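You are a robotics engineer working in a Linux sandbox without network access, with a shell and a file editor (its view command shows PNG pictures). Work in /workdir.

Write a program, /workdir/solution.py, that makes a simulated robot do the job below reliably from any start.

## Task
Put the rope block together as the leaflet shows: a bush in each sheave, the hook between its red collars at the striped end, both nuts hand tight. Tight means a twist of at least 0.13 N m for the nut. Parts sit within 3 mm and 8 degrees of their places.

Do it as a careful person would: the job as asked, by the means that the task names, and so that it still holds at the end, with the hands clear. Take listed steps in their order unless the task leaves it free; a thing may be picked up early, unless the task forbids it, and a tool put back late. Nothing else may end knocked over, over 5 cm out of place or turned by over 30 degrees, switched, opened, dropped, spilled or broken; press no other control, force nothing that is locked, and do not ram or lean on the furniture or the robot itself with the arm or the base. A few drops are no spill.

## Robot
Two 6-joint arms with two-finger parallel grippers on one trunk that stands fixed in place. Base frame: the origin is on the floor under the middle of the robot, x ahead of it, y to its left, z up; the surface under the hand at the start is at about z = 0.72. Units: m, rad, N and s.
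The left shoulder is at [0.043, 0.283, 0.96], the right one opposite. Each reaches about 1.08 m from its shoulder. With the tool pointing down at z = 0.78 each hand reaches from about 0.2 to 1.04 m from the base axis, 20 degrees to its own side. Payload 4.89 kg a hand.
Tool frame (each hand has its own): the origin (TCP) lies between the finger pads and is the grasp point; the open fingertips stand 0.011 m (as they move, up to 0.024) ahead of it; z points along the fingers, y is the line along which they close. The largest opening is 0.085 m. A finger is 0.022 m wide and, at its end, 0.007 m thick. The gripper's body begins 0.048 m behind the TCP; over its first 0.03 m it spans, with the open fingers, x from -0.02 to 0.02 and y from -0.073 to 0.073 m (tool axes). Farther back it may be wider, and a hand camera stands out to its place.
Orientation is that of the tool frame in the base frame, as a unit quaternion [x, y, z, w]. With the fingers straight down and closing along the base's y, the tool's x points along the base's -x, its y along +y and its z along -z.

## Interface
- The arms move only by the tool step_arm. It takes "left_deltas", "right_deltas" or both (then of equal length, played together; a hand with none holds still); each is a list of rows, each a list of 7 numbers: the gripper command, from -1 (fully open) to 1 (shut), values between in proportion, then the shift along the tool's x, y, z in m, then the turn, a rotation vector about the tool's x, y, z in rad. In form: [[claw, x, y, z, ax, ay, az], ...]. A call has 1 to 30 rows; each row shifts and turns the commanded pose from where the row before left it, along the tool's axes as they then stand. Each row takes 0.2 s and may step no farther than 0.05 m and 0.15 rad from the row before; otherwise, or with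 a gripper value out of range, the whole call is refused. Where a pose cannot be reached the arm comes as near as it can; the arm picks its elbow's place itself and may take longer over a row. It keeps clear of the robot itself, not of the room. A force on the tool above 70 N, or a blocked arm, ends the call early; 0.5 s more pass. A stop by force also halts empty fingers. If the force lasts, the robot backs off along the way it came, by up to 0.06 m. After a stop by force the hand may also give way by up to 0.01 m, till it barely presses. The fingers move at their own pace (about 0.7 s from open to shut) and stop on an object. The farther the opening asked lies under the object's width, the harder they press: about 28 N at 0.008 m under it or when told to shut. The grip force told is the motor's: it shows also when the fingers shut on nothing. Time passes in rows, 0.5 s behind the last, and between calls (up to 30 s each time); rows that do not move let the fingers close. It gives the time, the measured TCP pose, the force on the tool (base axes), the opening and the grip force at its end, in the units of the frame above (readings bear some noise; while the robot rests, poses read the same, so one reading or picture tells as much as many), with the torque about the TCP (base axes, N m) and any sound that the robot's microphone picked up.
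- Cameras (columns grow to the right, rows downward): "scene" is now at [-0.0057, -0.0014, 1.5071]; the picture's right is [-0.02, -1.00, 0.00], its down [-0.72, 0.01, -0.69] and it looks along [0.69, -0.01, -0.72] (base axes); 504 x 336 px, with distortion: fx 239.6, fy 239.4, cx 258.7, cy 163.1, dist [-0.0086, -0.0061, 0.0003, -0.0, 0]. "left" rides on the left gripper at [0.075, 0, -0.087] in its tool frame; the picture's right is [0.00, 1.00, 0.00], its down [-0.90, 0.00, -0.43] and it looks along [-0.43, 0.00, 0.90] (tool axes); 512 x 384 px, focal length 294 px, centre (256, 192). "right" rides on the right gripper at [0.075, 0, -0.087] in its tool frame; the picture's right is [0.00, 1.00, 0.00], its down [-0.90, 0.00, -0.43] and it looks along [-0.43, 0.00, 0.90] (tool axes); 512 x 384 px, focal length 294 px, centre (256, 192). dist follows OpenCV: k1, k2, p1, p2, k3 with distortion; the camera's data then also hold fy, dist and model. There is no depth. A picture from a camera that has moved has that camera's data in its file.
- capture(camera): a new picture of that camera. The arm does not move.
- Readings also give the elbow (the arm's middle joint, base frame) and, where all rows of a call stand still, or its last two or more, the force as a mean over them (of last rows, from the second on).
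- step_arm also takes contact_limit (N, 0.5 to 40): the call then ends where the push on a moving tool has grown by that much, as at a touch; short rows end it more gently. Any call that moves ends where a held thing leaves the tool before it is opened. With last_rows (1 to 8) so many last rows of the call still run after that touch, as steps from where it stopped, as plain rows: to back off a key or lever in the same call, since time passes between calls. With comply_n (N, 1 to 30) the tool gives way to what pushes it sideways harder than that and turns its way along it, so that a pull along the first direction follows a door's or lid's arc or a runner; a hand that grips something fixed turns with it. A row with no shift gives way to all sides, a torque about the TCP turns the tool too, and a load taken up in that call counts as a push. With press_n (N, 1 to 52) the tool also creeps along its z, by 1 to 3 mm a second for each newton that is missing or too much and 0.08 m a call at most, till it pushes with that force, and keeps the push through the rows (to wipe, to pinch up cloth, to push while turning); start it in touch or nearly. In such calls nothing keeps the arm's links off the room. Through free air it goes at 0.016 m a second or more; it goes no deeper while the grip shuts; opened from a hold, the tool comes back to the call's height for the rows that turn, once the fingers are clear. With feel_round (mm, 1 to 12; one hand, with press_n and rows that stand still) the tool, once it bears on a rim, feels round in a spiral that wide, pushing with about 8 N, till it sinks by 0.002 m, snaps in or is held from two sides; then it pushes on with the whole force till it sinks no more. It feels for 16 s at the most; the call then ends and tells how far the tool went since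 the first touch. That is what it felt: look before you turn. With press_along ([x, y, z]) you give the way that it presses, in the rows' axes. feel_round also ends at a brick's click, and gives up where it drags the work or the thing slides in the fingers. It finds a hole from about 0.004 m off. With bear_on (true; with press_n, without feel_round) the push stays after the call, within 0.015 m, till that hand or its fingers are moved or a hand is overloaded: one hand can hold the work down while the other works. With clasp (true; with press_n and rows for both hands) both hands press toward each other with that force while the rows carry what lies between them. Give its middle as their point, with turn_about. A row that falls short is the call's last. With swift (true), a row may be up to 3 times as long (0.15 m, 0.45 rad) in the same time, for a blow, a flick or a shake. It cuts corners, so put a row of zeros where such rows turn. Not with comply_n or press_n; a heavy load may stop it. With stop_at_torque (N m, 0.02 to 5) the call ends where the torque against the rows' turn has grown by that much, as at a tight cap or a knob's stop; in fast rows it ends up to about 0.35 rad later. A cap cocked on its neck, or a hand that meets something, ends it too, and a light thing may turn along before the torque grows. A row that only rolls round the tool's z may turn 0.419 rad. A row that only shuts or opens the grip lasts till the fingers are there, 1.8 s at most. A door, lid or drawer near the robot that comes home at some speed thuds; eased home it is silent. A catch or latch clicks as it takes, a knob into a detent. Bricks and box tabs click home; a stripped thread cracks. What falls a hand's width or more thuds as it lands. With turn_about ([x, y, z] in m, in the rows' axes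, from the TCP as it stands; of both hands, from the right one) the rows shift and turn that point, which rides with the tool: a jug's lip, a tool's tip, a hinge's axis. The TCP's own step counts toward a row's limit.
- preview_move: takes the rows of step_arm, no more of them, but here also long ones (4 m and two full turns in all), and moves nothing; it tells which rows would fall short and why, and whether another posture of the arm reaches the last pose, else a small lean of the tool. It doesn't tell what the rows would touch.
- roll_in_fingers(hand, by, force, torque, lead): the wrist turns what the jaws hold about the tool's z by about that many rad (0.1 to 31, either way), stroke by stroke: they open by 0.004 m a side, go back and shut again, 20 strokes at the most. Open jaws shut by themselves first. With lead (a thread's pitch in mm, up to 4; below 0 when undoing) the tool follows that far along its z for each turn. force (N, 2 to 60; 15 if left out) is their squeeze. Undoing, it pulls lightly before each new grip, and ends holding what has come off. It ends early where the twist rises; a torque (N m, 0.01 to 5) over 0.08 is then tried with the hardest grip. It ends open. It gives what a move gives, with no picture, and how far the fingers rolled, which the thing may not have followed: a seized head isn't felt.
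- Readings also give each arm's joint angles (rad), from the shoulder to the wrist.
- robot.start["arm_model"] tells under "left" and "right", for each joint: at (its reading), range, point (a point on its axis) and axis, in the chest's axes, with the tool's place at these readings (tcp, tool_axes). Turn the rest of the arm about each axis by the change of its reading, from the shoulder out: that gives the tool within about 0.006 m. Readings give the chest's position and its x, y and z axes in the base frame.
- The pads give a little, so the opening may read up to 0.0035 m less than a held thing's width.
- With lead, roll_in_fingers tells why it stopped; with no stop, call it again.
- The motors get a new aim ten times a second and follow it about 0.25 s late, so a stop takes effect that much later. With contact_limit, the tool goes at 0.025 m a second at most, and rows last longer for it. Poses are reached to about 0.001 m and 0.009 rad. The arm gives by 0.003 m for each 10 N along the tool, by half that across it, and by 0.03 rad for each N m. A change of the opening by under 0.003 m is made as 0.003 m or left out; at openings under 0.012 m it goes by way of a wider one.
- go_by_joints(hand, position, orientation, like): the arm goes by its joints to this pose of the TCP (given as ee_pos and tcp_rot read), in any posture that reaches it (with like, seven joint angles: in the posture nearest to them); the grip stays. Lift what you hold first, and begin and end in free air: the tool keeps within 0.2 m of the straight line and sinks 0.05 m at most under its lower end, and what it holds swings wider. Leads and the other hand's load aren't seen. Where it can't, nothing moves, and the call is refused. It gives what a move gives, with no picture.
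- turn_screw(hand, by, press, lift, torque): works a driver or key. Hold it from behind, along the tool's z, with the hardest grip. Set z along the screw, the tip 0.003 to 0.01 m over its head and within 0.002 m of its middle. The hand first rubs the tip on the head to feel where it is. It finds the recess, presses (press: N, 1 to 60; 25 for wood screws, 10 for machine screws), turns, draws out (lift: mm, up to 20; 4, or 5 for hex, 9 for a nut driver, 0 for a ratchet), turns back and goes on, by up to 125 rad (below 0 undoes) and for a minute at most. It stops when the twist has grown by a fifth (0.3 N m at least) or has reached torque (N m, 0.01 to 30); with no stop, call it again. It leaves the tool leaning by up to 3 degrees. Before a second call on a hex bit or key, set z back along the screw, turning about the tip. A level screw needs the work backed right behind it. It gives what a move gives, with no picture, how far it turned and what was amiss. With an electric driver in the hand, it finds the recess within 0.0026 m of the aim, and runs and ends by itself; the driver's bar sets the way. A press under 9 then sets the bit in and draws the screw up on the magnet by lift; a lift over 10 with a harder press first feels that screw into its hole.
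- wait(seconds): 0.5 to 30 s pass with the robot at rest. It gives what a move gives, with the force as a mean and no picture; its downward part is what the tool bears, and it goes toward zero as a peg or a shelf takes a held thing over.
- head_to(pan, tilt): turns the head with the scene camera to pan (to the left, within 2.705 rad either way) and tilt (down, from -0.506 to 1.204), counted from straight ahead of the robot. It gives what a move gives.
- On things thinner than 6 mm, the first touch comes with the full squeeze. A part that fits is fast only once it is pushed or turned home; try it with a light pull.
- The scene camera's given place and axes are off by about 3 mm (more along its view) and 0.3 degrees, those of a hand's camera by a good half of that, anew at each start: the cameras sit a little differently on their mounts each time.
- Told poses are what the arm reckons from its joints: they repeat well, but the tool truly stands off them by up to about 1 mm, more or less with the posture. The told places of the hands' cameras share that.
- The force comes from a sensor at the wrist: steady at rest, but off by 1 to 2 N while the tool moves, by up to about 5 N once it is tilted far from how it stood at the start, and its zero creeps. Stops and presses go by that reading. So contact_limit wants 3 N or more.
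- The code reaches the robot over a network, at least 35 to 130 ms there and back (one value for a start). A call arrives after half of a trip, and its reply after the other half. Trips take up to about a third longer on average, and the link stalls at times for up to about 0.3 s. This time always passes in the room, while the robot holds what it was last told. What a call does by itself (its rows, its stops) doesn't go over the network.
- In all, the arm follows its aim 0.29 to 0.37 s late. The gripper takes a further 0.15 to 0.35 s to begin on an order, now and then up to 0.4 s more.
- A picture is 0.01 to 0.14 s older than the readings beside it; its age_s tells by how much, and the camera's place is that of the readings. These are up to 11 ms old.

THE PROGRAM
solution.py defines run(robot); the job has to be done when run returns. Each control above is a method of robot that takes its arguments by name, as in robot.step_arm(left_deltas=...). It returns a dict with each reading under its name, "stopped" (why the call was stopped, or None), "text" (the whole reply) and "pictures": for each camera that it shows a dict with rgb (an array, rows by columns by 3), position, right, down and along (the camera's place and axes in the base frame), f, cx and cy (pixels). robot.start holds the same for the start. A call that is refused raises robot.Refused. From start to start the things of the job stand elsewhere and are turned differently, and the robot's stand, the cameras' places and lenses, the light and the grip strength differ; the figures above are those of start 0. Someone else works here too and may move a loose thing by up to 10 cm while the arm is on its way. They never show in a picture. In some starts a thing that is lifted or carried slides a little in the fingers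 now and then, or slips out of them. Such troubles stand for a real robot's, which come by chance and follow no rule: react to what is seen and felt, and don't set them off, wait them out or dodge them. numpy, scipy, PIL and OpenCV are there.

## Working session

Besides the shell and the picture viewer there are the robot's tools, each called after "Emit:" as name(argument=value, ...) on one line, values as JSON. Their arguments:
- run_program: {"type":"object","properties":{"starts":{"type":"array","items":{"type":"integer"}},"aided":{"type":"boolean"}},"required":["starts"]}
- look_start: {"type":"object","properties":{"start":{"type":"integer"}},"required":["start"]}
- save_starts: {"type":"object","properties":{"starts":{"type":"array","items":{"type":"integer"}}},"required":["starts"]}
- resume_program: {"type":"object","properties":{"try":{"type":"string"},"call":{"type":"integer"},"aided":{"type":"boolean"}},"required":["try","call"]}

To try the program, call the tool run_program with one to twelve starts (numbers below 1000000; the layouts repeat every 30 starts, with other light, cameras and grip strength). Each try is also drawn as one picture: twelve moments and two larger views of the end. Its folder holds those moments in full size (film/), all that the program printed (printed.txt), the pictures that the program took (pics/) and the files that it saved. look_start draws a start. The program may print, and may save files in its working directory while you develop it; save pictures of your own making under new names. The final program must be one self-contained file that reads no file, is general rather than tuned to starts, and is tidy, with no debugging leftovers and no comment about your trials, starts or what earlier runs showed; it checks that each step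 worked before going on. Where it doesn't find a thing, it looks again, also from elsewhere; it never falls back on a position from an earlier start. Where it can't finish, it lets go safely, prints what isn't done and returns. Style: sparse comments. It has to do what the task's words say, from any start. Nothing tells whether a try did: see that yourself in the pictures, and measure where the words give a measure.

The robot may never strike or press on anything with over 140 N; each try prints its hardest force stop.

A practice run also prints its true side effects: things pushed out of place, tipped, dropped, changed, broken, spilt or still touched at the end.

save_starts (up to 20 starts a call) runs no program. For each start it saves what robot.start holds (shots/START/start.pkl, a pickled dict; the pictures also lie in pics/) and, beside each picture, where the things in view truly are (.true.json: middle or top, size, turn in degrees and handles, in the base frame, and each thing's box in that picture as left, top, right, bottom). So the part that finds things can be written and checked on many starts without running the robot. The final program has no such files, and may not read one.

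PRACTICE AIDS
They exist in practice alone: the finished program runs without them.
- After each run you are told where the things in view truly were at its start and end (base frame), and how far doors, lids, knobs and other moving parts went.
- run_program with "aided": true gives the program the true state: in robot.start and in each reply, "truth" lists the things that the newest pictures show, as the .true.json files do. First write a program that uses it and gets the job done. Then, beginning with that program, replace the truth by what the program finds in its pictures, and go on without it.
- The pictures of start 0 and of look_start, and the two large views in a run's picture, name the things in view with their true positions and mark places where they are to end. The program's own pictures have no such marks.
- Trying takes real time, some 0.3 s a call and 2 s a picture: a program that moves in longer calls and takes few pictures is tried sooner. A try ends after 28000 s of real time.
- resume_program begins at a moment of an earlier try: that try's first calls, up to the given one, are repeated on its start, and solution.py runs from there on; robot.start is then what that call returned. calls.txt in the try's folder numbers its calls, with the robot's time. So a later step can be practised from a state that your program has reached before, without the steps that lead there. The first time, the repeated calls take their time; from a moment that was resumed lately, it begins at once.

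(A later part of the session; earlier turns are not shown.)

View /workdir/dev/a.png

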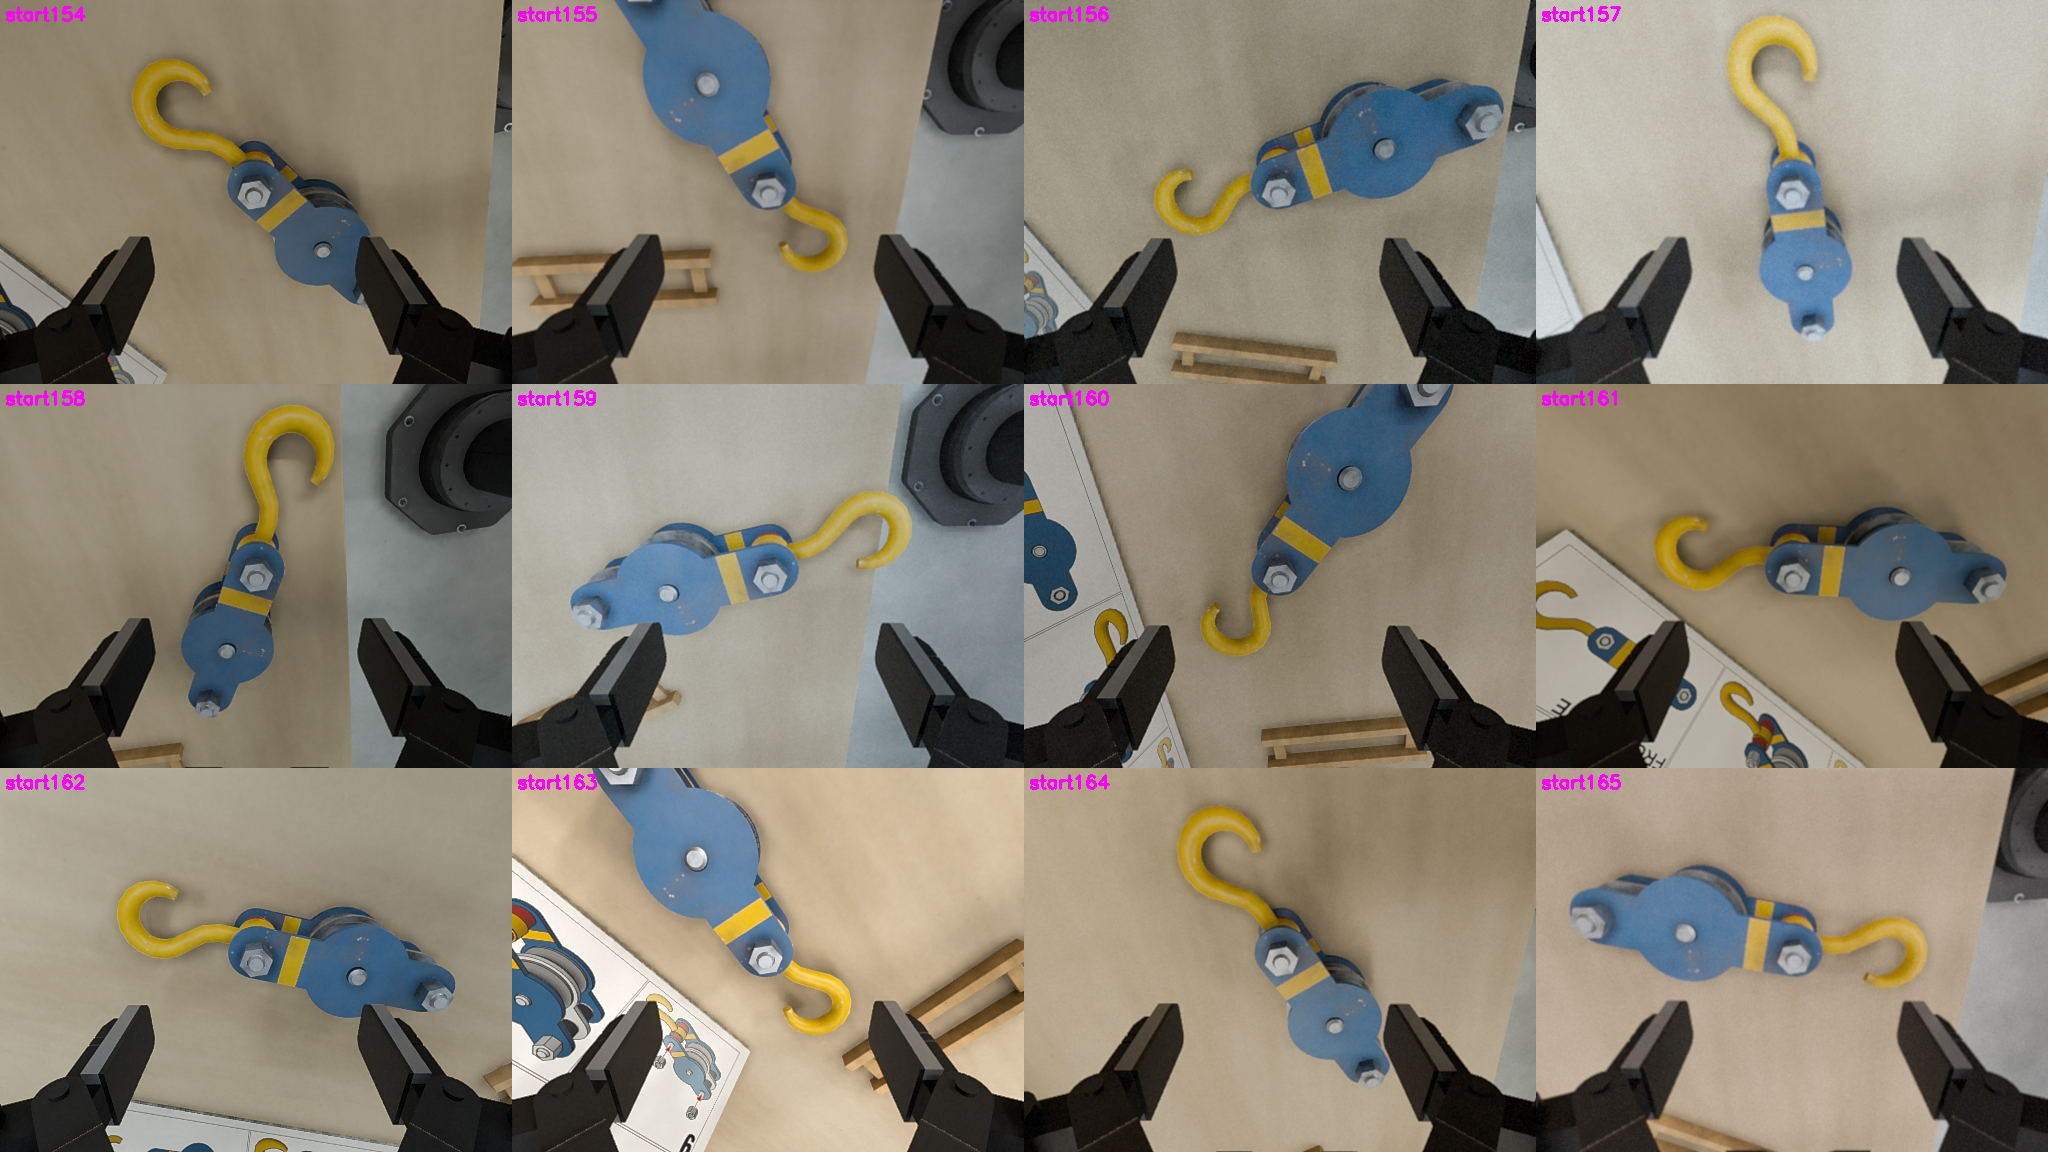

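```bash
cd /workdir; md5sum solution.py; ls dev; cat dev/build.sh; cat dev/e2.py 2>/dev/null; cat dev/dbg.py
```

```text
bab7f96d6608aa8cc247d01ffc63ef29  solution.py
a.png
base.py
build.sh
cal013.pkl
case.sh
dbg.py
e1.py
e2.py
e3.py
e4.py
e5.py
e6.py
e7.py
ed.py
last.sh
lay.py
m.png
mont.py
old
p1_shapes.py
p2_vision.py
p3_hand.py
p4_task.py
reach.py
show.sh
t.py
t1.py
t2.py
t3.py
tbias.py
tcal.py
tclosed.py
tdet.py
thook.py
tmodel.py
tplan.py
trel.py
tstray.py
tstray2.py
tsurv.py
ttable.py
ttable2.py
util.py
vz.py
#!/bin/bash
cd /workdir/dev; cat p1_shapes.py p2_vision.py p3_hand.py p4_task.py "$@" > ../solution.py; python3 -c "import ast;ast.parse(open('../solution.py').read())"
_work2 = Job.work
def _recheck(self):
    _work2(self)
    _say('hook swing %.1f' % np.degrees(self.find_hook()[1]))
    for step in NUT_STEPS:
        T = self.on_pin(step); y0 = wrap(yaw_of(T) - yaw_of(self.block), NUT.period)
        hand = self.take_hold(step, at_height(T, self.seat(step)[2, 3])); hand.let_go(); n = _N['calls']
        self.tighten(hand); n = _N['calls'] - n; hand.let_go()
        T = self.on_pin(step)
        _say('recheck: calls', n, 'turned %.1f' % np.degrees(wrap(yaw_of(T) - yaw_of(self.block) - y0, NUT.period)))
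Job.work = _recheck
# ---- development hooks
import pickle as _pk, os as _os, traceback as _tb, functools as _ft
np.set_printoptions(precision=2, suppress=True, linewidth=200)
_N = {'calls': 0, 'fits': [], 'view': None}
_SH = dict({s.name: s for s in (BACK, REST, *KINDS)}, upturned=UPTURNED_HOOK)
_LOG = open('log.txt', 'w', buffering=1)
def _log(*a): print('[%d %.0fs]' % (_N['calls'], _N['job'].rig.now['t']), *a, file=_LOG)
def _say(*a): _log(*a); print('[%d]' % _N['calls'], *a)
_call = Rig.call
def _counted(self, control, **kw):
    _N['calls'] += 1
    out = _call(self, control, **kw)
    if out and control != 'capture' and 'as much as was asked' not in out: _log('   stopped: %s' % out[:250])
    snd = [l for l in self.now.get('text', '').split('\n') if 'sound' in l or 'heard' in l]
    if snd: _say('  ', snd)
    return out
Rig.call = _counted
_look = Hand.look
def _saved_look(self):
    v = _look(self)
    v.number = _N['calls']; v.truth = self.rig.now.get('truth'); v.drawn = []
    job = _N.get('job')
    _pk.dump(dict(pic=self.picture, told=v.told, mount=self.mount, tool=v.tool, gap=self.gap, table=self.table, top=v.top, side=self.side, truth=v.truth, calibrated=self.calibrated,
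                  load=self.load and (self.load.name, self.held), block=job.block, done=job.done, parts=[('upturned' if p.shape is UPTURNED_HOOK else p.shape.name, p.T) for p in job.bench.parts]), open('v%04d.pkl' % v.number, 'wb'))
    return v
Hand.look = _saved_look
_init = Fit.__init__
def _fit_init(self, *a, **k):
    _init(self, *a, **k); _N['fit'] = self
Fit.__init__ = _fit_init
_TN = {'bush': 'bronze bush', 'spacer': 'long spacer', 'collar': 'hook collar', 'block': 'back cheek'}
_OFF = {'back cheek': (8, 0, 30), 'front cheek': (8, 0, 2), 'middle plate': (-17, 0, 2), 'hook': (42, 2, 7), 'block': (8, 0, 30)}
def _err(fit):
    tr = getattr(fit.view, 'truth', None)
    if not tr: return ''
    c = carry(fit.T, np.array(_OFF.get(fit.shape.name, (0, 0, fit.shape.height * 500))) * MM)
    c2 = [t for t in tr if t['name'] == _TN.get(fit.shape.name, fit.shape.name)]
    if not c2: return 'no truth'
    t = min(c2, key=lambda t: np.linalg.norm(c - t['centre']))
    return 'err %s tilt %s' % (np.round((c - t['centre']) * 1000, 1), t['tilt']) + (' dyaw %.1f' % np.degrees(wrap(yaw_of(fit.T) - np.radians(t['yaw']), fit.shape.period)) if fit.shape.period else '')
def _desc(f): return '%s m%.2f s%.2f c%.2f at %s %.1f %s' % (f.shape.name, f.match, f.seen, f.colour(), np.round(f.T[:3, 3] * 1000, 1), np.degrees(yaw_of(f.T)), _err(f))
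def _wrap(cls, name, before=None, after=None):
    old = getattr(cls, name, None)
    if old is None: return
    @_ft.wraps(old)
    def new(self, *a, **k):
        ctx = before(self, *a, **k) if before else None
        try: out = old(self, *a, **k)
        except Trouble as t:
            if after: after(self, ctx, t, *a, **k)
            raise
        if after: after(self, ctx, out, *a, **k)
        return out
    setattr(cls, name, new)
class _P(_pk.Pickler):
    def persistent_id(self, o):
        if isinstance(o, Shape): return 'upturned' if o is UPTURNED_HOOK else o.name
def _checkpoint(self, *a):
    _log('=== step', self.done, STEPS[min(self.done, 12)][0].name)
    b = self.bench
    st = dict(job={k: v for k, v in vars(self).items() if k not in ('rig', 'bench', 'hands', 'taken', 'tight', 'doubted')}, parts=[dict(vars(p)) for p in b.parts], rest=b.rest and dict(vars(b.rest)), bare=b.bare, front=b.front,
              hands=[{k: v for k, v in vars(h).items() if k != 'rig'} for h in self.hands], calls=_N['calls'], scene=_N['scene'], arm_model=self.rig.now['arm_model'])
    _P(open('s%04d.pkl' % _N['calls'], 'wb')).dump(st)
_wrap(Job, 'do', _checkpoint)
_wrap(Job, 'refit', None, lambda s, c, o, *a: _log('  refit', _desc(_N['fit'])))
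_wrap(Job, 'take', lambda s, h, p, g: _log('take', p.shape.name, h.side, np.round(p.T[:3, 3] * 1000), 'twist %.0f' % np.degrees(h.twist(p.T @ g)), 'spare %.3f' % h.spare(p.T @ g)), lambda s, c, o, h, *a: _log('  gap', h.gap))
_wrap(Job, 'fit_load', lambda s, h, v: h.held.copy(), lambda s, c, o, h, v: _log('  held', _desc(o if isinstance(o, Fit) else _N['fit']), 'moved', (h.held - c)[:3, 3] * 1000, 'tilt %.1f' % np.degrees(tilt_of(h.held)), 'gap', h.gap))
_wrap(Site, 'fit_block', None, lambda s, c, o, *a, **k: _log('  block', 'OK' if o else 'FAILED', _desc(_N['fit'])))
_wrap(Job, 'on_pin', None, lambda s, c, o, step: _log('  on_pin', 'YES' if isinstance(o, np.ndarray) else 'NO', _desc(_N['fit']), 'off', (inv(s.seat(step)) @ _N['fit'].T)[:3, 3] * 1000, 'tilt %.1f swing %.1f' % (np.degrees(tilt_of(_N['fit'].T)), np.degrees(wrap(yaw_of(_N['fit'].T) - yaw_of(s.block))))))
_wrap(Site, 'calibrate', None, lambda s, c, o, h: _log('calibrated', h.side, h.calibrated, 'table %.1f' % (h.table * 1000), h.mount[:3, 3] * 1000))
_wrap(Site, 'survey', None, lambda s, c, o, *a: _log('survey', a, 'top', s.bench.top[:2, 3], np.degrees(yaw_of(s.bench.top)), 'missing', [m.name for m in KINDS if len(s.bench.best(m, 9)) < s.needed(m)], [(p.shape.name, round(p.score, 2), np.round(p.T[:2, 3] * 1000).tolist()) for p in s.bench.parts if p.score < 0.6 or p not in s.bench.best(p.shape, s.needed(p.shape))]))
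_wrap(Hand, 'lower', None, lambda s, c, o, z, *a, **k: _log('  lower', o, 'left %.1f' % ((s.tool[2, 3] - z) * 1000), 'xy', (s.tool - s.aim)[:2, 3] * 1000, s.reading('wrist_force')))
_wrap(Hand, 'rub', lambda s, *a: s.tool, lambda s, c, o, r, p: _log('  rub', s.load and s.load.name, r * 1000, (s.tool - c)[:3, 3] * 1000, s.reading('wrist_force')))
_wrap(Hand, 'rest', None, lambda s, c, o: _log('  rest', o, 'z %.1f' % (s.tool[2, 3] * 1000)))
_wrap(Hand, 'home_in', lambda s, g, l: (_N['calls'], (s.tool - g)[:2, 3] * 1000), lambda s, c, o, g, l: _log('  home', c[1], '->', (s.tool - g)[:2, 3] * 1000, 'dyaw %.2f' % np.degrees(wrap(tool_yaw(s.tool) - tool_yaw(g))), 'n', _N['calls'] - c[0]))
_wrap(Hand, 'roll', lambda s, *a: (s.tool, s.rig.now['t']), lambda s, c, o, by, tw: _log('  roll %.2f %.2f' % (by, tw), o, 'from %.0f by %.1f' % (np.degrees(s.twist(c[0])), np.degrees(s.heading(s.tool) - s.heading(c[0]))), 'dt %.1f' % (s.rig.now['t'] - c[1]), 'z %.1f' % (s.tool[2, 3] * 1000), (s.tool - c[0])[:3, 3] * 1000, s.rig.now.get('strokes'), s.gap))
_wrap(Site, 'spot_block', None, lambda s, c, o, v: _say('spot_block', bool(o)))
_wrap(Job, 'take_hold', lambda s, step, T: _log('take_hold', step[0].name))
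_wrap(Job, 'point_hook', _checkpoint)
_wrap(Job, 'carry_off', lambda s, parts, f: _log('carry_off', [p.shape.name for p in parts]))
def _stray_truth(s, views, p):
    if p.T is None: return ('stray none', p.shape.name)
    c = carry(p.T, np.array(_OFF.get(p.shape.name, (0, 0, p.shape.height * 500))) * MM * (1, -1 if p.shape is UPTURNED_HOOK else 1, 1))
    tr = [t for v in views for t in (getattr(v, 'truth', None) or []) if t['name'] == _TN.get(p.shape.name, p.shape.name)]
    t = min(tr, key=lambda t: np.linalg.norm(c - t['centre'])) if tr else None
    return 'stray %s score %.2f at %s tilt %.0f' % (p.shape.name + ' UPTURNED' * (p.shape is UPTURNED_HOOK), p.score, np.round(c * 1000, 1), np.degrees(tilt_of(p.T))), t and ('err', np.round((c - t['centre']) * 1000, 1), 'tilt', t['tilt']), [v.number for v in views]
import time as _time
_wrap(Site, 'find_stray', lambda s, *a: _time.process_time(), lambda s, c, o, views, *a: _log(*_stray_truth(s, views, o), 'cpu %.0f' % (_time.process_time() - c)))
_wrap(Job, 'rescue', lambda s, shape, where, suspect=None: _log('rescue', shape.name, np.round(where * 1000), bool(suspect)))
_wrap(Job, 'put_down', lambda s, h, p: _log('put_down', h.side, p.shape.name, np.round(p.T[:3, 3] * 1000), 'tool lean %.2f -> %.2f' % (tilt_of(h.tool), tilt_of(h.held)), 'gap', h.gap))
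_tinit = Trouble.__init__
def _trouble_init(self, *a): _tinit(self, *a); _log('TROUBLE', *a); print('[%d]' % _N['calls'], end=' ')
Trouble.__init__ = _trouble_init
class _U(_pk.Unpickler):
    def persistent_load(self, n): return _SH[n]
def _part(d):
    p = Part.__new__(Part); vars(p).update(d); return p
def _resume(robot, path):
    st = _U(open(path, 'rb')).load()
    robot.start = dict(robot.start, arm_model=st['arm_model'], pictures=dict({h['side']: h['picture'] for h in st['hands']}, scene=st['scene']))
    job = Job(robot); vars(job).update(st['job']); job.doubted, job.failed_grips = [], []
    job.bench.bare, job.bench.front = st['bare'], st['front']
    job.bench.parts = [_part(d) for d in st['parts']]; job.bench.rest = st['rest'] and _part(st['rest'])
    for h, d in zip(job.hands, st['hands']): vars(h).update(d)
    _N['calls'] = st['calls']; _N['job'] = job
    return job
_jinit = Job.__init__
def _job_init(self, robot): _N['job'] = self; _N['scene'] = robot.start['pictures']['scene']; _jinit(self, robot)
Job.__init__ = _job_init
_work = Job.work
def _traced(self):
    try: _work(self)
    except Trouble: raise
    except Exception: _say(_tb.format_exc()); raise
Job.work = _traced
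_wrap(Job, 'make_tight', _checkpoint)
_run = run
def run(robot):
    _run(robot); job = _N['job']
    _say('END done', job.done)
_wrap(Job, 'lay_flat', None, lambda s, c, o, p: _say('lay_flat', p.shape.name, 'tilt %.0f' % np.degrees(tilt_of(p.T)), o))
```

```bash
cd /workdir/dev; cat p4_task.py
```

```text
# ---------------------------------------------------------------- the table

KINDS = (FRONT, PLATE, SHEAVE, HOOK, COLLAR, BUSH, SPACER, NUT)
# Ways to look over the table: the height, a shift along it and a turn of the camera.
SURVEYS = ((0.28, 0.0, 0.0), (0.22, 0.08, 0.0), (0.22, -0.08, 0.0), (0.2, -0.04, 0.5), (0.2, 0.04, -0.5))


class Part:
    def __init__(self, shape, T, score=1.0, distance=1.0):
        self.shape, self.T, self.score, self.distance = shape, T, score, distance

    @classmethod
    def seen(cls, fit):
        return cls(fit.shape, fit.T, fit.match * fit.seen * min(1.0, fit.colour() / 0.7),
                   np.linalg.norm(fit.T[:3, 3] - fit.view.eye) / fit.seen)

    def update(self, new):
        self.score = max(self.score, new.score)
        if new.distance < 1.25 * self.distance or apart(new.T, self.T) > 0.012:
            turned = yaw_of(new.T) - yaw_of(self.T)
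            back = wrap(turned, self.shape.period) - turned if self.shape.period else -turned
            self.T, self.distance = new.T @ pose(yaw=back), new.distance

    def outline(self):
        return carry(self.T, level(self.shape.around, 0))


class Bench:
    """What is known of the table: loose parts, the rest, bare wood, and the leaflet behind."""

    CELL = 0.005
    X, Y = np.arange(-0.05, 0.68, CELL), np.arange(-0.75, 0.75, CELL)

    def __init__(self, top):
        self.top, self.parts, self.rest = top, [], None
        self.cells = carry(top, np.dstack(np.meshgrid(self.X, self.Y, [0.0], indexing='ij')))
        self.bare = np.zeros(self.cells.shape[:2], bool)
        self.front = np.full(len(self.Y), 0.38)

    def map(self, view):
        pixels = view.project(self.cells)
        self.bare |= sample(view.colours['table'], pixels) > 0.6
        bare = ndimage.binary_opening(self.bare, iterations=2)
        labels, _ = ndimage.label(~bare & (self.X[:, None] > 0.33))
        behind = np.isin(labels, labels[-1][labels[-1] > 0])
        behind = ndimage.binary_opening(np.pad(behind, 6, 'edge'), np.ones((9, 9)))[6:-6, 6:-6]
        self.front = ndimage.minimum_filter1d(self.X[np.where(behind.any(0), behind.argmax(0), -1)], 5)

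    def note(self, view, fits, others=()):
        """Takes in the parts found in a view, and forgets those that have plainly gone."""
        for old in list(self.parts):
            if not any(overlap(old, fit) for fit in fits) and view.edges(old.shape, old.T, others)[2] > 0.9:
                seen = view.share(old.shape.colour, old.shape.face, old.shape.height / 2, old.T, others)
                if seen is not None and seen < 0.15:
                    self.parts.remove(old)
        for new in map(Part.seen, fits):
            rivals = [old for old in self.parts if overlap(old, new)]
            known = [old for old in rivals if old.shape is new.shape]
            if known:
                known[0].update(new)
            elif all(old.score < new.score for old in rivals):
                self.parts = [old for old in self.parts if old not in rivals] + [new]
        if self.rest:
            self.parts = [p for p in self.parts if p.shape in REST_UNDER or not overlap(p, self.rest)]

    def forget(self, part):
        self.parts = [p for p in self.parts if p is not part]

    def forget_under(self, things):
        self.parts = [p for p in self.parts if not any(overlap(p, Part(*thing)) for thing in things)]

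    def place_rest(self, table):
        for shape, offset in REST_UNDER.items():
            for part in self.best(shape, 1):
                if self.rest is None and part.T[2, 3] > table + REST.height / 2:
                    self.rest = Part(REST, at_height(part.T @ offset, table))

    def best(self, shape, count):
        return sorted((p for p in self.parts if p.shape in shape.forms), key=lambda p: -p.score)[:count]

    def from_leaflet(self, points):
        x, y, rise = carry(inv(self.top), points).T
        return np.maximum(0.94 * (np.interp(y, self.Y, self.front) + 0.3 * rise - x), rise - 0.275)

    def clear_of_leaflet(self, T):
        depth = (inv(self.top) @ T)[0, 3]
        return shifted(T, self.top[:3, 0] * min(0.0, 0.23 - depth))

    def open_spots(self):
        """Points with bare wood all round, those that both hands reach best first."""
        room = ndimage.distance_transform_edt(self.bare) * self.CELL
        free = (room > 0.04) & (self.X[:, None] > 0.04) & (self.X[:, None] < 0.3) & (np.abs(self.Y) < 0.48)
        spots = self.cells[::6, ::6][free[::6, ::6]]
        return sorted(spots[:, :2], key=lambda spot: np.hypot(spot[0] - 0.62, spot[1]))


def same(a, b):
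    return a.shape in b.shape.forms and overlap(a, b)


def distance_to(things, points):
    return min([1.0] + [shape.distance(carry(inv(T), points)).min() for shape, T in things])


# ---------------------------------------------------------------- getting about and looking

class Site:
    """The two hands over the table, and the block as far as it is built."""

    def __init__(self, robot):
        self.rig = Rig(robot)
        self.hands, self.bench = self.rig.hands, Bench(self.rig.top)
        self.block, self.hook, self.done, self.surveys = None, HOOK, 0, 0

    def form(self, step):
        return self.hook if step is HOOK_STEP else step[0]

    def seat(self, step):
        return self.block @ pose((step[1], 0, step[2]))

    def stack(self, but=None):
        return [(self.form(step), self.seat(step)) for step in STEPS[:self.done] if step is not but]

    def built(self, but=None):
        return [] if self.block is None else [(BACK, self.block), *self.stack(but)]

    def frame(self):
        """The model by which the block is found."""
        return CLOSED if FRONT_STEP in STEPS[:self.done] else BACK

    def obstacles(self, but=None):
        things = [p for p in self.bench.parts if p is not but]
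        if self.bench.rest and not (but and but.shape in REST_UNDER):
            things.append(self.bench.rest)
        return [(p.shape, p.T) for p in things] + self.built()

    def clearance(self, tool, gap, things=()):
        points = carry(tool, hand_points(gap))
        near = [(shape, T) for shape, T in things if apart(T, tool) < 0.25]
        return min(self.bench.from_leaflet(points).min(), distance_to(near, points))

    def travel_height(self, hand):
        below = fingertips(0.02)
        if hand.load:
            below = max(below, Part(hand.load, hand.held).outline()[:, 2].max())
        return hand.table + 0.08 + below

    def travel(self, hand, goal):
        """Up, over everything on the table, and on to a pose; the other hand makes room."""
        for other in self.hands:
            if other is not hand:
                self.park(other)
        self.cross(hand, goal)

    def rise(self, hand):
        if hand.aim[2, 3] < self.travel_height(hand) - 3 * MM:
            hand.go(at_height(hand.aim, self.travel_height(hand)), 0.02)

    def cross(self, hand, goal):
        self.rise(hand)
        over = at_height(goal, max(goal[2, 3], self.travel_height(hand)))
        points = hand_points(hand.gap)
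        if hand.load:
            points = np.vstack([points, Part(hand.load, hand.held).outline()])
        room = [self.bench.from_leaflet(carry(T, points)).min() for T in hand.between(hand.aim, over, 16)]
        if min(room) < min(0.02, room[0] - 2 * MM, room[-1] - 2 * MM):
            for T in (hand.aim, over):
                hand.go(self.bench.clear_of_leaflet(T))
        hand.go(over)
        if over[2, 3] > goal[2, 3] + MM:
            hand.go(goal)

    def park(self, hand):
        place = tool_down((0.48, np.sign(hand.shoulder[1]) * 0.48, hand.table + 0.28))
        if np.linalg.norm((hand.aim - place)[:3, 3]) > 0.02:
            self.cross(hand, place)

    def vantage(self, hand, point, yaw, height, lean=0.0):
        """A free pose within reach from which the camera sees this point."""
        for slope in (-0.2, -0.1, 0.0, 0.1):
            goal = hand.facing(point, yaw, height, lean, slope)
            goal[2, 3] = max(goal[2, 3], self.travel_height(hand))
            if hand.spare(goal) > 0 and self.clearance(goal, hand.gap) > 0.01:
                return goal
        return None

    def observe(self, hand):
        view = hand.look()
        shapes = KINDS if self.block is not None else (BACK, *KINDS)
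        self.bench.note(view, detect_all(view, shapes, self.built()), self.built())
        self.bench.forget_under(self.built())
        return view

    def look_over(self):
        """Finds the table anew with the head's camera, the arms out of the way."""
        for hand in self.hands:
            self.park(hand)
        self.rig.call('capture', camera='scene')
        self.rig.top = find_table(self.rig.now['pictures']['scene'])
        self.bench = Bench(self.rig.top)

    def survey(self):
        """Looks over the whole table with the hands' cameras, each time from other places."""
        height, shift, turn = SURVEYS[self.surveys % len(SURVEYS)]
        self.surveys, views = self.surveys + 1, []
        for i, y in enumerate((0.36, 0.11, -0.14, -0.39)):
            places = [self.bench.top @ tool_down((x, y + shift, height), turn) for x in (0.04, 0.24)]
            hand = max(self.hands, key=lambda hand: hand.spare(places[1]))
            hand.open_to(hand.WIDEST)
            for place in places[::-1 if i % 2 else 1]:
                self.travel(hand, hand.within_reach(place))
                views.append(self.observe(hand))
                self.bench.map(views[-1])
        self.bench.place_rest(self.hands[0].table)
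        if self.block is None and self.bench.best(BACK, 1):
            self.block = self.bench.best(BACK, 1)[0].T
            self.bench.parts = [p for p in self.bench.parts if p.shape is not BACK]
        return views

    def needed(self, shape):
        return sum(step[0] in shape.forms for step in STEPS[self.done:])

    def lacks(self, *shapes):
        return self.block is None or any(len(self.bench.best(s, 9)) < self.needed(s) for s in shapes)

    def look_round(self, hand, point):
        """Looks at the table round a point from well above."""
        hand.open_to(hand.WIDEST)
        goal = self.vantage(hand, np.append(point[:2], hand.table), hand.bearing(point), 0.3)
        if goal is not None:
            self.travel(hand, goal)
            return self.observe(hand)
        return None

    def views_round(self, point):
        """Several near views of a place on the table."""
        point = np.append(point[:2], self.hands[0].table + 0.02)
        hand = max(self.hands, key=lambda hand: hand.spare(tool_down(point)) + 0.2 * hand.calibrated)
        hand.open_to(hand.WIDEST)
        views = []
        for turn, lean in ((-1.5, 0.0), (0, -0.3), (0, 0.35), (1.5, 0.0)):
            goal = hand.within_reach(hand.facing(point, hand.bearing(point) + turn, 0.25, lean, 0.0))
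            if self.clearance(goal, hand.gap) < 0.01:
                goal = self.bench.clear_of_leaflet(goal)
            self.travel(hand, goal)
            views.append(self.observe(hand))
        return views

    def find_stray(self, views, shape, near=None):
        """A part that lies anyhow, in the pose that these views bear out best, with its score."""
        things, best = self.obstacles(), Part(shape, None, 0.0)
        solids = [thing for thing in things if thing[0] is not REST]

        def wanted(points):
            close = near is None or np.linalg.norm(points[:, :2] - near[:2], axis=1) < 0.2
            return close & (self.bench.from_leaflet(points) > 0) & (carry(inv(self.bench.top), points)[:, 0] > 0)

        hull = Hull(views, shape.colour, things, wanted)
        for _ in range(5):
            for form in shape.forms:
                starts = hull.poses(form, 16)
                if form.period < TURN:
                    starts = starts[:8] + ways_to_lie(form, starts[0])
                for T, match in (fit_freely(views, form, start, things) for start in starts):
                    points = carry(T, form.solid)
                    room = min(distance_to(solids, points), points[:, 2].min() - views[0].table)
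                    if match > best.score and room > -2.5 * MM and hull.filled(points) > 0.25:
                        best = Part(form, T, match)
            if best.score > 0.85:
                break
            hull.clear(form, starts[0])
        return best

    def fit_block(self, view, held=()):
        """Finds the block near where it last stood."""
        self.block = pose((*self.block[:2, 3], view.table), yaw_of(self.block))
        others = [*self.stack(but=FRONT_STEP), *held]
        rise, match, seen = (0.6 * MM, 0.6, 0.1) if self.frame() is BACK else (0.2 * MM, 0.52, 0.25)
        for radius, spread in ((5 * MM, 0.03), (14 * MM, 0.2)):
            fit = settle(view, self.frame(), self.block, radius, others, spread, lying_flat(rise))
            if fit.match > match and fit.seen > seen:
                self.block = fit.T
                return fit
        return None

    def calibrate(self, hand):
        """Works out how the camera sits on the hand from several views of the back cheek."""
        hand.open_to(hand.WIDEST)
        fits = []
        for turn, lean, height in ((0, 0, 0.27), (-1.4, 0, 0.21), (0, 0.3, 0.24), (1.4, 0, 0.21), (0, -0.3, 0.2)):
            middle = carry(self.block, BACK.middle)
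            goal = self.vantage(hand, middle, hand.bearing(middle) + turn, height, lean)
            if goal is None:
                continue
            self.travel(hand, goal)
            view = hand.look()
            fit = self.fit_block(view) or self.spot_block(view)
            if fit and fit.seen > 0.4:
                fits = [f for f in fits if apart(f.T, fit.T) < 0.01] + [fit]
        if len(fits) < 3:
            return

        def unpack(v):
            block = fits[0].T @ pose(v[6:9] * (0.02, 0.02, 0), v[9] * 0.2)
            return (hand.mount @ pose(v[:3] * 2.5 * MM, turn=v[3:6] * 0.003),
                    at_height(block, hand.table + v[8] * 0.5 * MM))

        def misses(v):
            mount, block = unpack(v)
            out = [v]
            for fit, wobble in zip(fits, v[10:].reshape(-1, 3)):
                points, found, normals, trust = fit.pairs
                pixels = fit.view.project(carry(block, points), shifted(fit.view.told @ mount, wobble * 0.25 * MM))
                out.append(((pixels - found) * normals).sum(1) * trust)
            return np.concatenate(out)

        solved = least_squares(misses, np.zeros(10 + 3 * len(fits))).x
        if np.abs(solved[10:]).max() < 5:
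            hand.mount, self.block = unpack(solved)
            hand.table, hand.calibrated = self.block[2, 3], True

    def spot_block(self, view):
        """Finds the block by its colours, a hand's width or so from where it last stood."""
        things = [(shape, inv(self.block) @ T) for shape, T in self.built() if shape not in HOOKS]
        pins = np.array([(x, 0, top - 3 * MM) for x, top in PIN_TOP.items() if x != AXLE])
< truncated lines 326-608 >
                self.look_round(hand, place.T[:3, 3])
                return True
        return False

    def rescue(self, shape, where, suspect=None):
        """Looks closely round a place for a part that lies anyhow; lays it flat, or makes room round it."""
        views, step = self.views_round(where), STEPS[self.done]
        if suspect:
            self.bench.parts = [part for part in self.bench.parts if not same(part, suspect)]
            self.doubted = [part for part in self.doubted if not same(part, suspect)]
        elif not self.lacks(shape):
            return
        stray = self.find_stray(views, shape, where)
        if stray.score < 0.6:
            return
        on_its_pin = stray.shape is self.form(step) and apart(stray.T, self.seat(step)) < 3 * MM
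        if (on_its_pin and (shape is NUT or self.seated(step, stray.T))) or self.lay_flat(stray):
            return
        body = carry(stray.T, stray.shape.solid)
        beside = [part for part in self.bench.parts if distance_to([(part.shape, part.T)], body) < 0.035]
        self.bench.parts.append(stray)
        self.doubted.append(stray)
        if not self.carry_off(beside, lambda place: apart(place.T, stray.T) > 0.12):
            raise Trouble(f'the {shape.name} is out of reach')

    def find_parts(self, shape):
        for _ in range(3):
            if not self.bench.best(shape, 1):
                views = self.survey()
                if not self.bench.best(shape, 1) and (stray := self.find_stray(views, shape)).score > 0.35:
                    self.rescue(shape, stray.T[:3, 3])
        if not self.bench.best(shape, 1):
            raise Trouble(f'no {shape.name} is to be seen')
        return self.bench.best(shape, self.needed(shape))

    # -- putting it on

    def block_vantage(self, hand, goal):
        """The pose near a goal from which the hand sees most of the block."""
        best, best_merit = at_height(goal, self.travel_height(hand)), -np.inf
        for dx in (0, -0.025, 0.025, -0.05, 0.05, -0.075, -0.1):
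            for dy in (0, -0.05, 0.05, -0.08, 0.08):
                T = at_height(goal @ pose((dx, dy, 0)), self.travel_height(hand) + 0.01)
                held = [(hand.load, T @ hand.held)] if hand.load else []
                if hand.spare(T) < 0 or self.clearance(T, hand.gap) < 0.01:
                    continue
                merit = hand.would_see(T).edges(self.frame(), self.block, held)[2] - 2 * np.hypot(dx, 1.5 * dy)
                if merit > best_merit:
                    best, best_merit = T, merit
        return best

    def fit_load(self, hand, view):
        """Finds how the part lies in the fingers now."""
        shape, start = hand.load, view.tool @ hand.held
        fit = settle(view, shape, start, 1.5 * MM, spread=0.02, slack=(MM, MM, 0.1 * MM, 0.005, 0.005, 0.02))
        if fit.match < hand.match - 0.2 or apart(fit.T, start) > MM:
            slack = 2 * MM, 2 * MM, 1.5 * MM, 0.02, 0.02, 0.05
            fit = max((settle(view, shape, shifted(start, -drop * MM * UP), 3 * MM, slack=slack)
                       for drop in (0, 2, 4)), key=lambda f: f.merit)
            if fit.match < 0.6 or start[2, 3] - fit.T[2, 3] > 3.5 * MM or tilt_of(fit.T) > 0.035:
                raise Trouble(f'the {shape.name} has slid in the fingers')
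        hand.held = inv(view.tool) @ fit.T
        return fit

    def goal_for(self, hand, step):
        setting = self.setting(hand, step, inv(hand.held))
        if setting is None:
            raise Trouble(f'the {step[0].name} cannot be put on in this grip')
        goal = tool_down(setting[0][:3, 3], tool_yaw(setting[0]))
        return shifted(goal, (self.seat(step) - goal @ hand.held)[:3, 3])

    def line_up(self, hand, step):
        """Measures the held part against the block in one picture; gives the pose that seats it."""
        self.travel(hand, self.block_vantage(hand, self.goal_for(hand, step)))
        view = hand.look()
        held = self.fit_load(hand, view)
        if not self.fit_block(view, [(held.shape, held.T)]):
            raise BlockMoved('the block is not where it was')
        return self.goal_for(hand, step)

    def enter(self, hand, z):
        """Gets the held part past the end of a pin, which it meets with the tool at the height z."""
        free = hand.rest()[2]
        for radius in (1.0, 1.5, 2.0, 2.5, 3.0, None):
            touched = hand.lower(z - 3 * MM, MM, 3.0)
            if not touched and hand.rest()[2] - free < 1.5:
                return True
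            if radius is None or hand.tool[2, 3] > z + 3 * MM:
                return False
            hand.rub(radius * MM, 1.5 * MM * touched)

    def put_on(self, hand, step):
        shape = step[0]
        for _ in range(3):
            goal = self.line_up(hand, step)
            z = goal[2, 3]
            self.travel(hand, at_height(goal, self.travel_height(hand)))
            for i, mouth in enumerate(mouths(step)):
                if hand.lower(z + mouth + 3 * MM):
                    break
                if i == 0:
                    hand.home_in(goal, 0.06 * (shape.period == TURN))
                if not self.enter(hand, z + mouth):
                    break
            else:
                if shape is NUT:
                    return hand.lower(z, MM, 3.0)
                for _ in range(4):
                    if not hand.lower(z + 3 * MM, 3 * MM):
                        break
                    hand.rub(MM, 0.0)
                hand.lower(z - MM, MM)
                if hand.tool[2, 3] < z + 2 * MM:
                    return hand.let_go()
        raise Trouble(f'the {shape.name} does not go on')

    # -- parts that are on their pins

    def hold_for(self, step):
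        """The hand that best reaches a part in its seat, and its tool pose there."""
        grips = [grip_on(self.form(step), turn, False) for turn in (0, np.pi)]
        options = [(setting[1] + 3 * hand.calibrated - 20 * apart(hand.aim, setting[0]), hand, setting[0])
                   for hand in self.hands for grip in grips if (setting := self.setting(hand, step, grip))]
        if not options:
            raise Trouble(f'the place of the {step[0].name} is out of reach')
        return best_first(options)[0][1:]

    def on_pin(self, step):
        """The pose in which a picture shows this step's part on its pin; None if it does not."""
        shape = self.form(step)
        hand, tool = self.hold_for(step)
        self.rise(hand)
        hand.open_to(hand.WIDEST)
        self.travel(hand, at_height(tool, self.travel_height(hand) + 0.02))
        view = hand.look()
        if not self.fit_block(view, [(shape, self.seat(step))]):
            raise BlockMoved('the block is not where it was')
        others = self.built(but=step)
        if shape in HOOKS:
            offsets = [pose(yaw=yaw) @ pose(turn=(0, droop, 0))
                       for yaw in np.arange(-0.8, 0.8, 0.025) for droop in (0, 0.085)]
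        else:
            offsets = [pose(rise * UP, yaw) for rise in np.arange(0, 0.013, 0.002)
                       for yaw in (np.arange(6) * TURN / 36 if shape is NUT else [0.0])]
        start = search(view, shape, [self.seat(step) @ T for T in offsets], MM, others)
        fit = Fit(view, shape, start, (0.4 * MM, 0.4 * MM, 2 * MM, 0.03, 0.03, 0.1), others)
        return fit.T if fit.match > 0.5 and fit.colour() > 0.3 else None

    def take_hold(self, step, T):
        """Grips a part that is on its pin in the pose T."""
        shape = step[0]
        hand, tool = self.hold_for(step)
        if shape is NUT:
            yaw = on_flats(hand.heading(tool), tool_yaw(T @ grip_on(NUT, 0)))
            tool = tool_down(T[:3, 3] + (tool - self.seat(step))[:3, 3], yaw)
        else:
            tool = T @ inv(self.seat(step)) @ tool
            tool = tool_down(tool[:3, 3], tool_yaw(tool))
        hand.open_to(open_width(shape))
        self.travel(hand, at_height(tool, self.travel_height(hand)))
        hand.reach_down(tool)
        hand.close_on(shape)
        return hand

    def screw_on(self, hand, step, leave=0.0):
        """Runs the gripped nut down stroke by stroke, till this much is left or it is snug."""
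        seated = self.seat(step) @ grip_on(NUT, 0)
        start, stroke = self.stroke(hand, seated) or (hand.heading(hand.aim), NUT.period)
        place = hand.aim[:3, 3].copy()
        for _ in range(int(55 / stroke)):
            snug = hand.roll(stroke, SNUG)
            place[2] = max(place[2] - PITCH * stroke / TURN, seated[2, 3])
            hand.go(tool_down(place, on_flats(start, hand.heading(hand.tool))))
            if snug or place[2] - seated[2, 3] < leave:
                return
        raise Trouble('the nut does not come down')

    def point_hook(self):
        """Swivels the hook into line with the cheeks while the nuts are still loose."""
        swings = []
        for _ in range(4):
            T = self.on_pin(HOOK_STEP)
            if T is None:
                raise Trouble('the hook is not to be seen on its pin')
            swings.append(wrap(yaw_of(T) - yaw_of(self.block)))
            if abs(swings[-1]) < 0.035:
                return
            # Overshoot by what the swivels so far have left over.
            turn, eye = -swings[-1] - np.clip(sum(swings[1:]), -0.07, 0.07), pose(T[:3, 3])
            hand = self.take_hold(HOOK_STEP, T)
            hand.follow([eye @ pose(yaw=s * turn) @ inv(eye) @ hand.aim for s in np.linspace(0, 1, 12)])
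            hand.let_go()

    # -- the steps in their order

    def in_the_way(self, part, step, goal):
        thing = [(part.shape, part.T)]
        if step is HOOK_STEP and distance_to(thing, Part(self.hook, at_height(self.seat(step), 0)).outline()) < 0.01:
            return True
        return distance_to(thing, carry(goal, hand_points(open_width(step[0])))) < 1.5 * MM

    def fetch(self, step):
        """Takes a part for this step, first moving what is out of reach or in the way."""
        shape = step[0]
        for _ in range(7):
            parts = self.find_parts(shape)
            plan = self.plan(step, parts)
            if plan is None:
                self.shift(parts, lambda place: self.plan(step, [place]))
                continue
            hand, part, grip = plan
            if step is HOOK_STEP:
                self.hook = part.shape
            goal = self.setting(hand, step, grip)[0]
            blocking = [p for p in self.bench.parts if p is not part and self.in_the_way(p, step, goal)]
            if blocking:
                self.shift(blocking[:1], lambda place: not self.in_the_way(place, step, goal))
            elif self.doubts(part):
                self.rescue(shape, part.T[:3, 3], part)
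            else:
                self.take(hand, part, grip)
                return hand
        raise Trouble(f'no {shape.name} can be fetched')

    def seated(self, step, T, play=5.5 * MM):
        return T is not None and T[2, 3] < self.seat(step)[2, 3] + play and tilt_of(T) < 0.15

    def do(self, step):
        """Carries out one step of the leaflet, from wherever an earlier go left it."""
        shape = step[0]
        T = self.on_pin(step) if self.begun else None
        if T is None:
            hand = self.fetch(step)
            self.begun = True
            self.put_on(hand, step)
        elif shape is NUT:
            hand = self.take_hold(step, T)
        elif not self.seated(step, T):
            hand = self.take_hold(step, T)
            hand.lower((self.seat(step) @ inv(T) @ hand.tool)[2, 3], MM, 8.0)
            hand.let_go()
        if shape is NUT:
            self.screw_on(hand, step, leave=2.5 * MM)
        if not self.seated(step, self.on_pin(step), (8 if shape is NUT else 5.5) * MM):
            raise Trouble(f'the {shape.name} is not in its place')
        self.done, self.begun = self.done + 1, False

    def make_tight(self, step):
        for twist in TIGHT:
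            T = self.on_pin(step)
            if T is None:
                raise Trouble('the nut is not to be seen on its pin')
            hand = self.take_hold(step, at_height(T, max(T[2, 3] - MM, self.seat(step)[2, 3])))
            self.screw_on(hand, step)
            if hand.roll(0.3, twist) and self.seated(step, self.on_pin(step), 4.5 * MM):
                return self.tight.append(step)
        raise Trouble('the nut does not get tight')

    def free_hands(self):
        for hand in self.hands:
            if hand.load:
                self.put_down(hand, self.taken)
            hand.let_go()
            self.rise(hand)

    def recover(self, trouble):
        """Frees both hands and looks round where they were at work."""
        busy = [(hand, hand.aim[:3, 3].copy()) for hand in self.hands if hand.aim[2, 3] < hand.table + 0.2]
        self.free_hands()
        if self.block is None:
            return self.look_over()
        if isinstance(trouble, BlockMoved):
            self.find_block()
        for hand, where in busy:
            if self.lacks(*KINDS):
                self.look_round(hand, where)
        if isinstance(trouble, Slipped) and self.lacks(trouble.shape):
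            self.rescue(trouble.shape, trouble.where)

    def persist(self, action, *arguments):
        """Does something, and after a mishap looks at the table and does it again."""
        trouble = None
        for go in range(14):
            try:
                if trouble:
                    print(f'Looking again: {trouble}.')
                    self.recover(trouble)
                if go in (5, 10):
                    self.bench.parts = []
                return action(*arguments)
            except Trouble as new:
                trouble = new
        raise trouble

    def get_ready(self):
        for _ in range(3):
            if self.lacks(*KINDS):
                self.survey()
        if self.block is None:
            raise Trouble('the back cheek is not to be seen')
        for hand in self.hands * 2:
            if not hand.calibrated:
                self.calibrate(hand)

    def work(self):
        self.persist(self.get_ready)
        for step in STEPS:
            self.persist(self.do, step)
        self.persist(self.point_hook)
        for step in NUT_STEPS:
            self.persist(self.make_tight, step)

    def stand_back(self):
        self.free_hands()
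        for hand in self.hands:
            self.park(hand)

    def left_to_do(self):
        names = [f'putting on the {step[0].name}' for step in STEPS[self.done:]]
        return names + ['tightening a nut'] * (len(NUT_STEPS) - len(self.tight))


def run(robot):
    job = Job(robot)
    try:
        job.work()
        print('The rope block is put together and both nuts are hand tight.')
    except Exception as error:
        print(f'Stopped: {error}. Not done: {", ".join(job.left_to_do())}.')
    for _ in range(3):
        try:
            return job.stand_back()
        except Trouble as trouble:
            print(f'The hands are not clear yet: {trouble}.')
```

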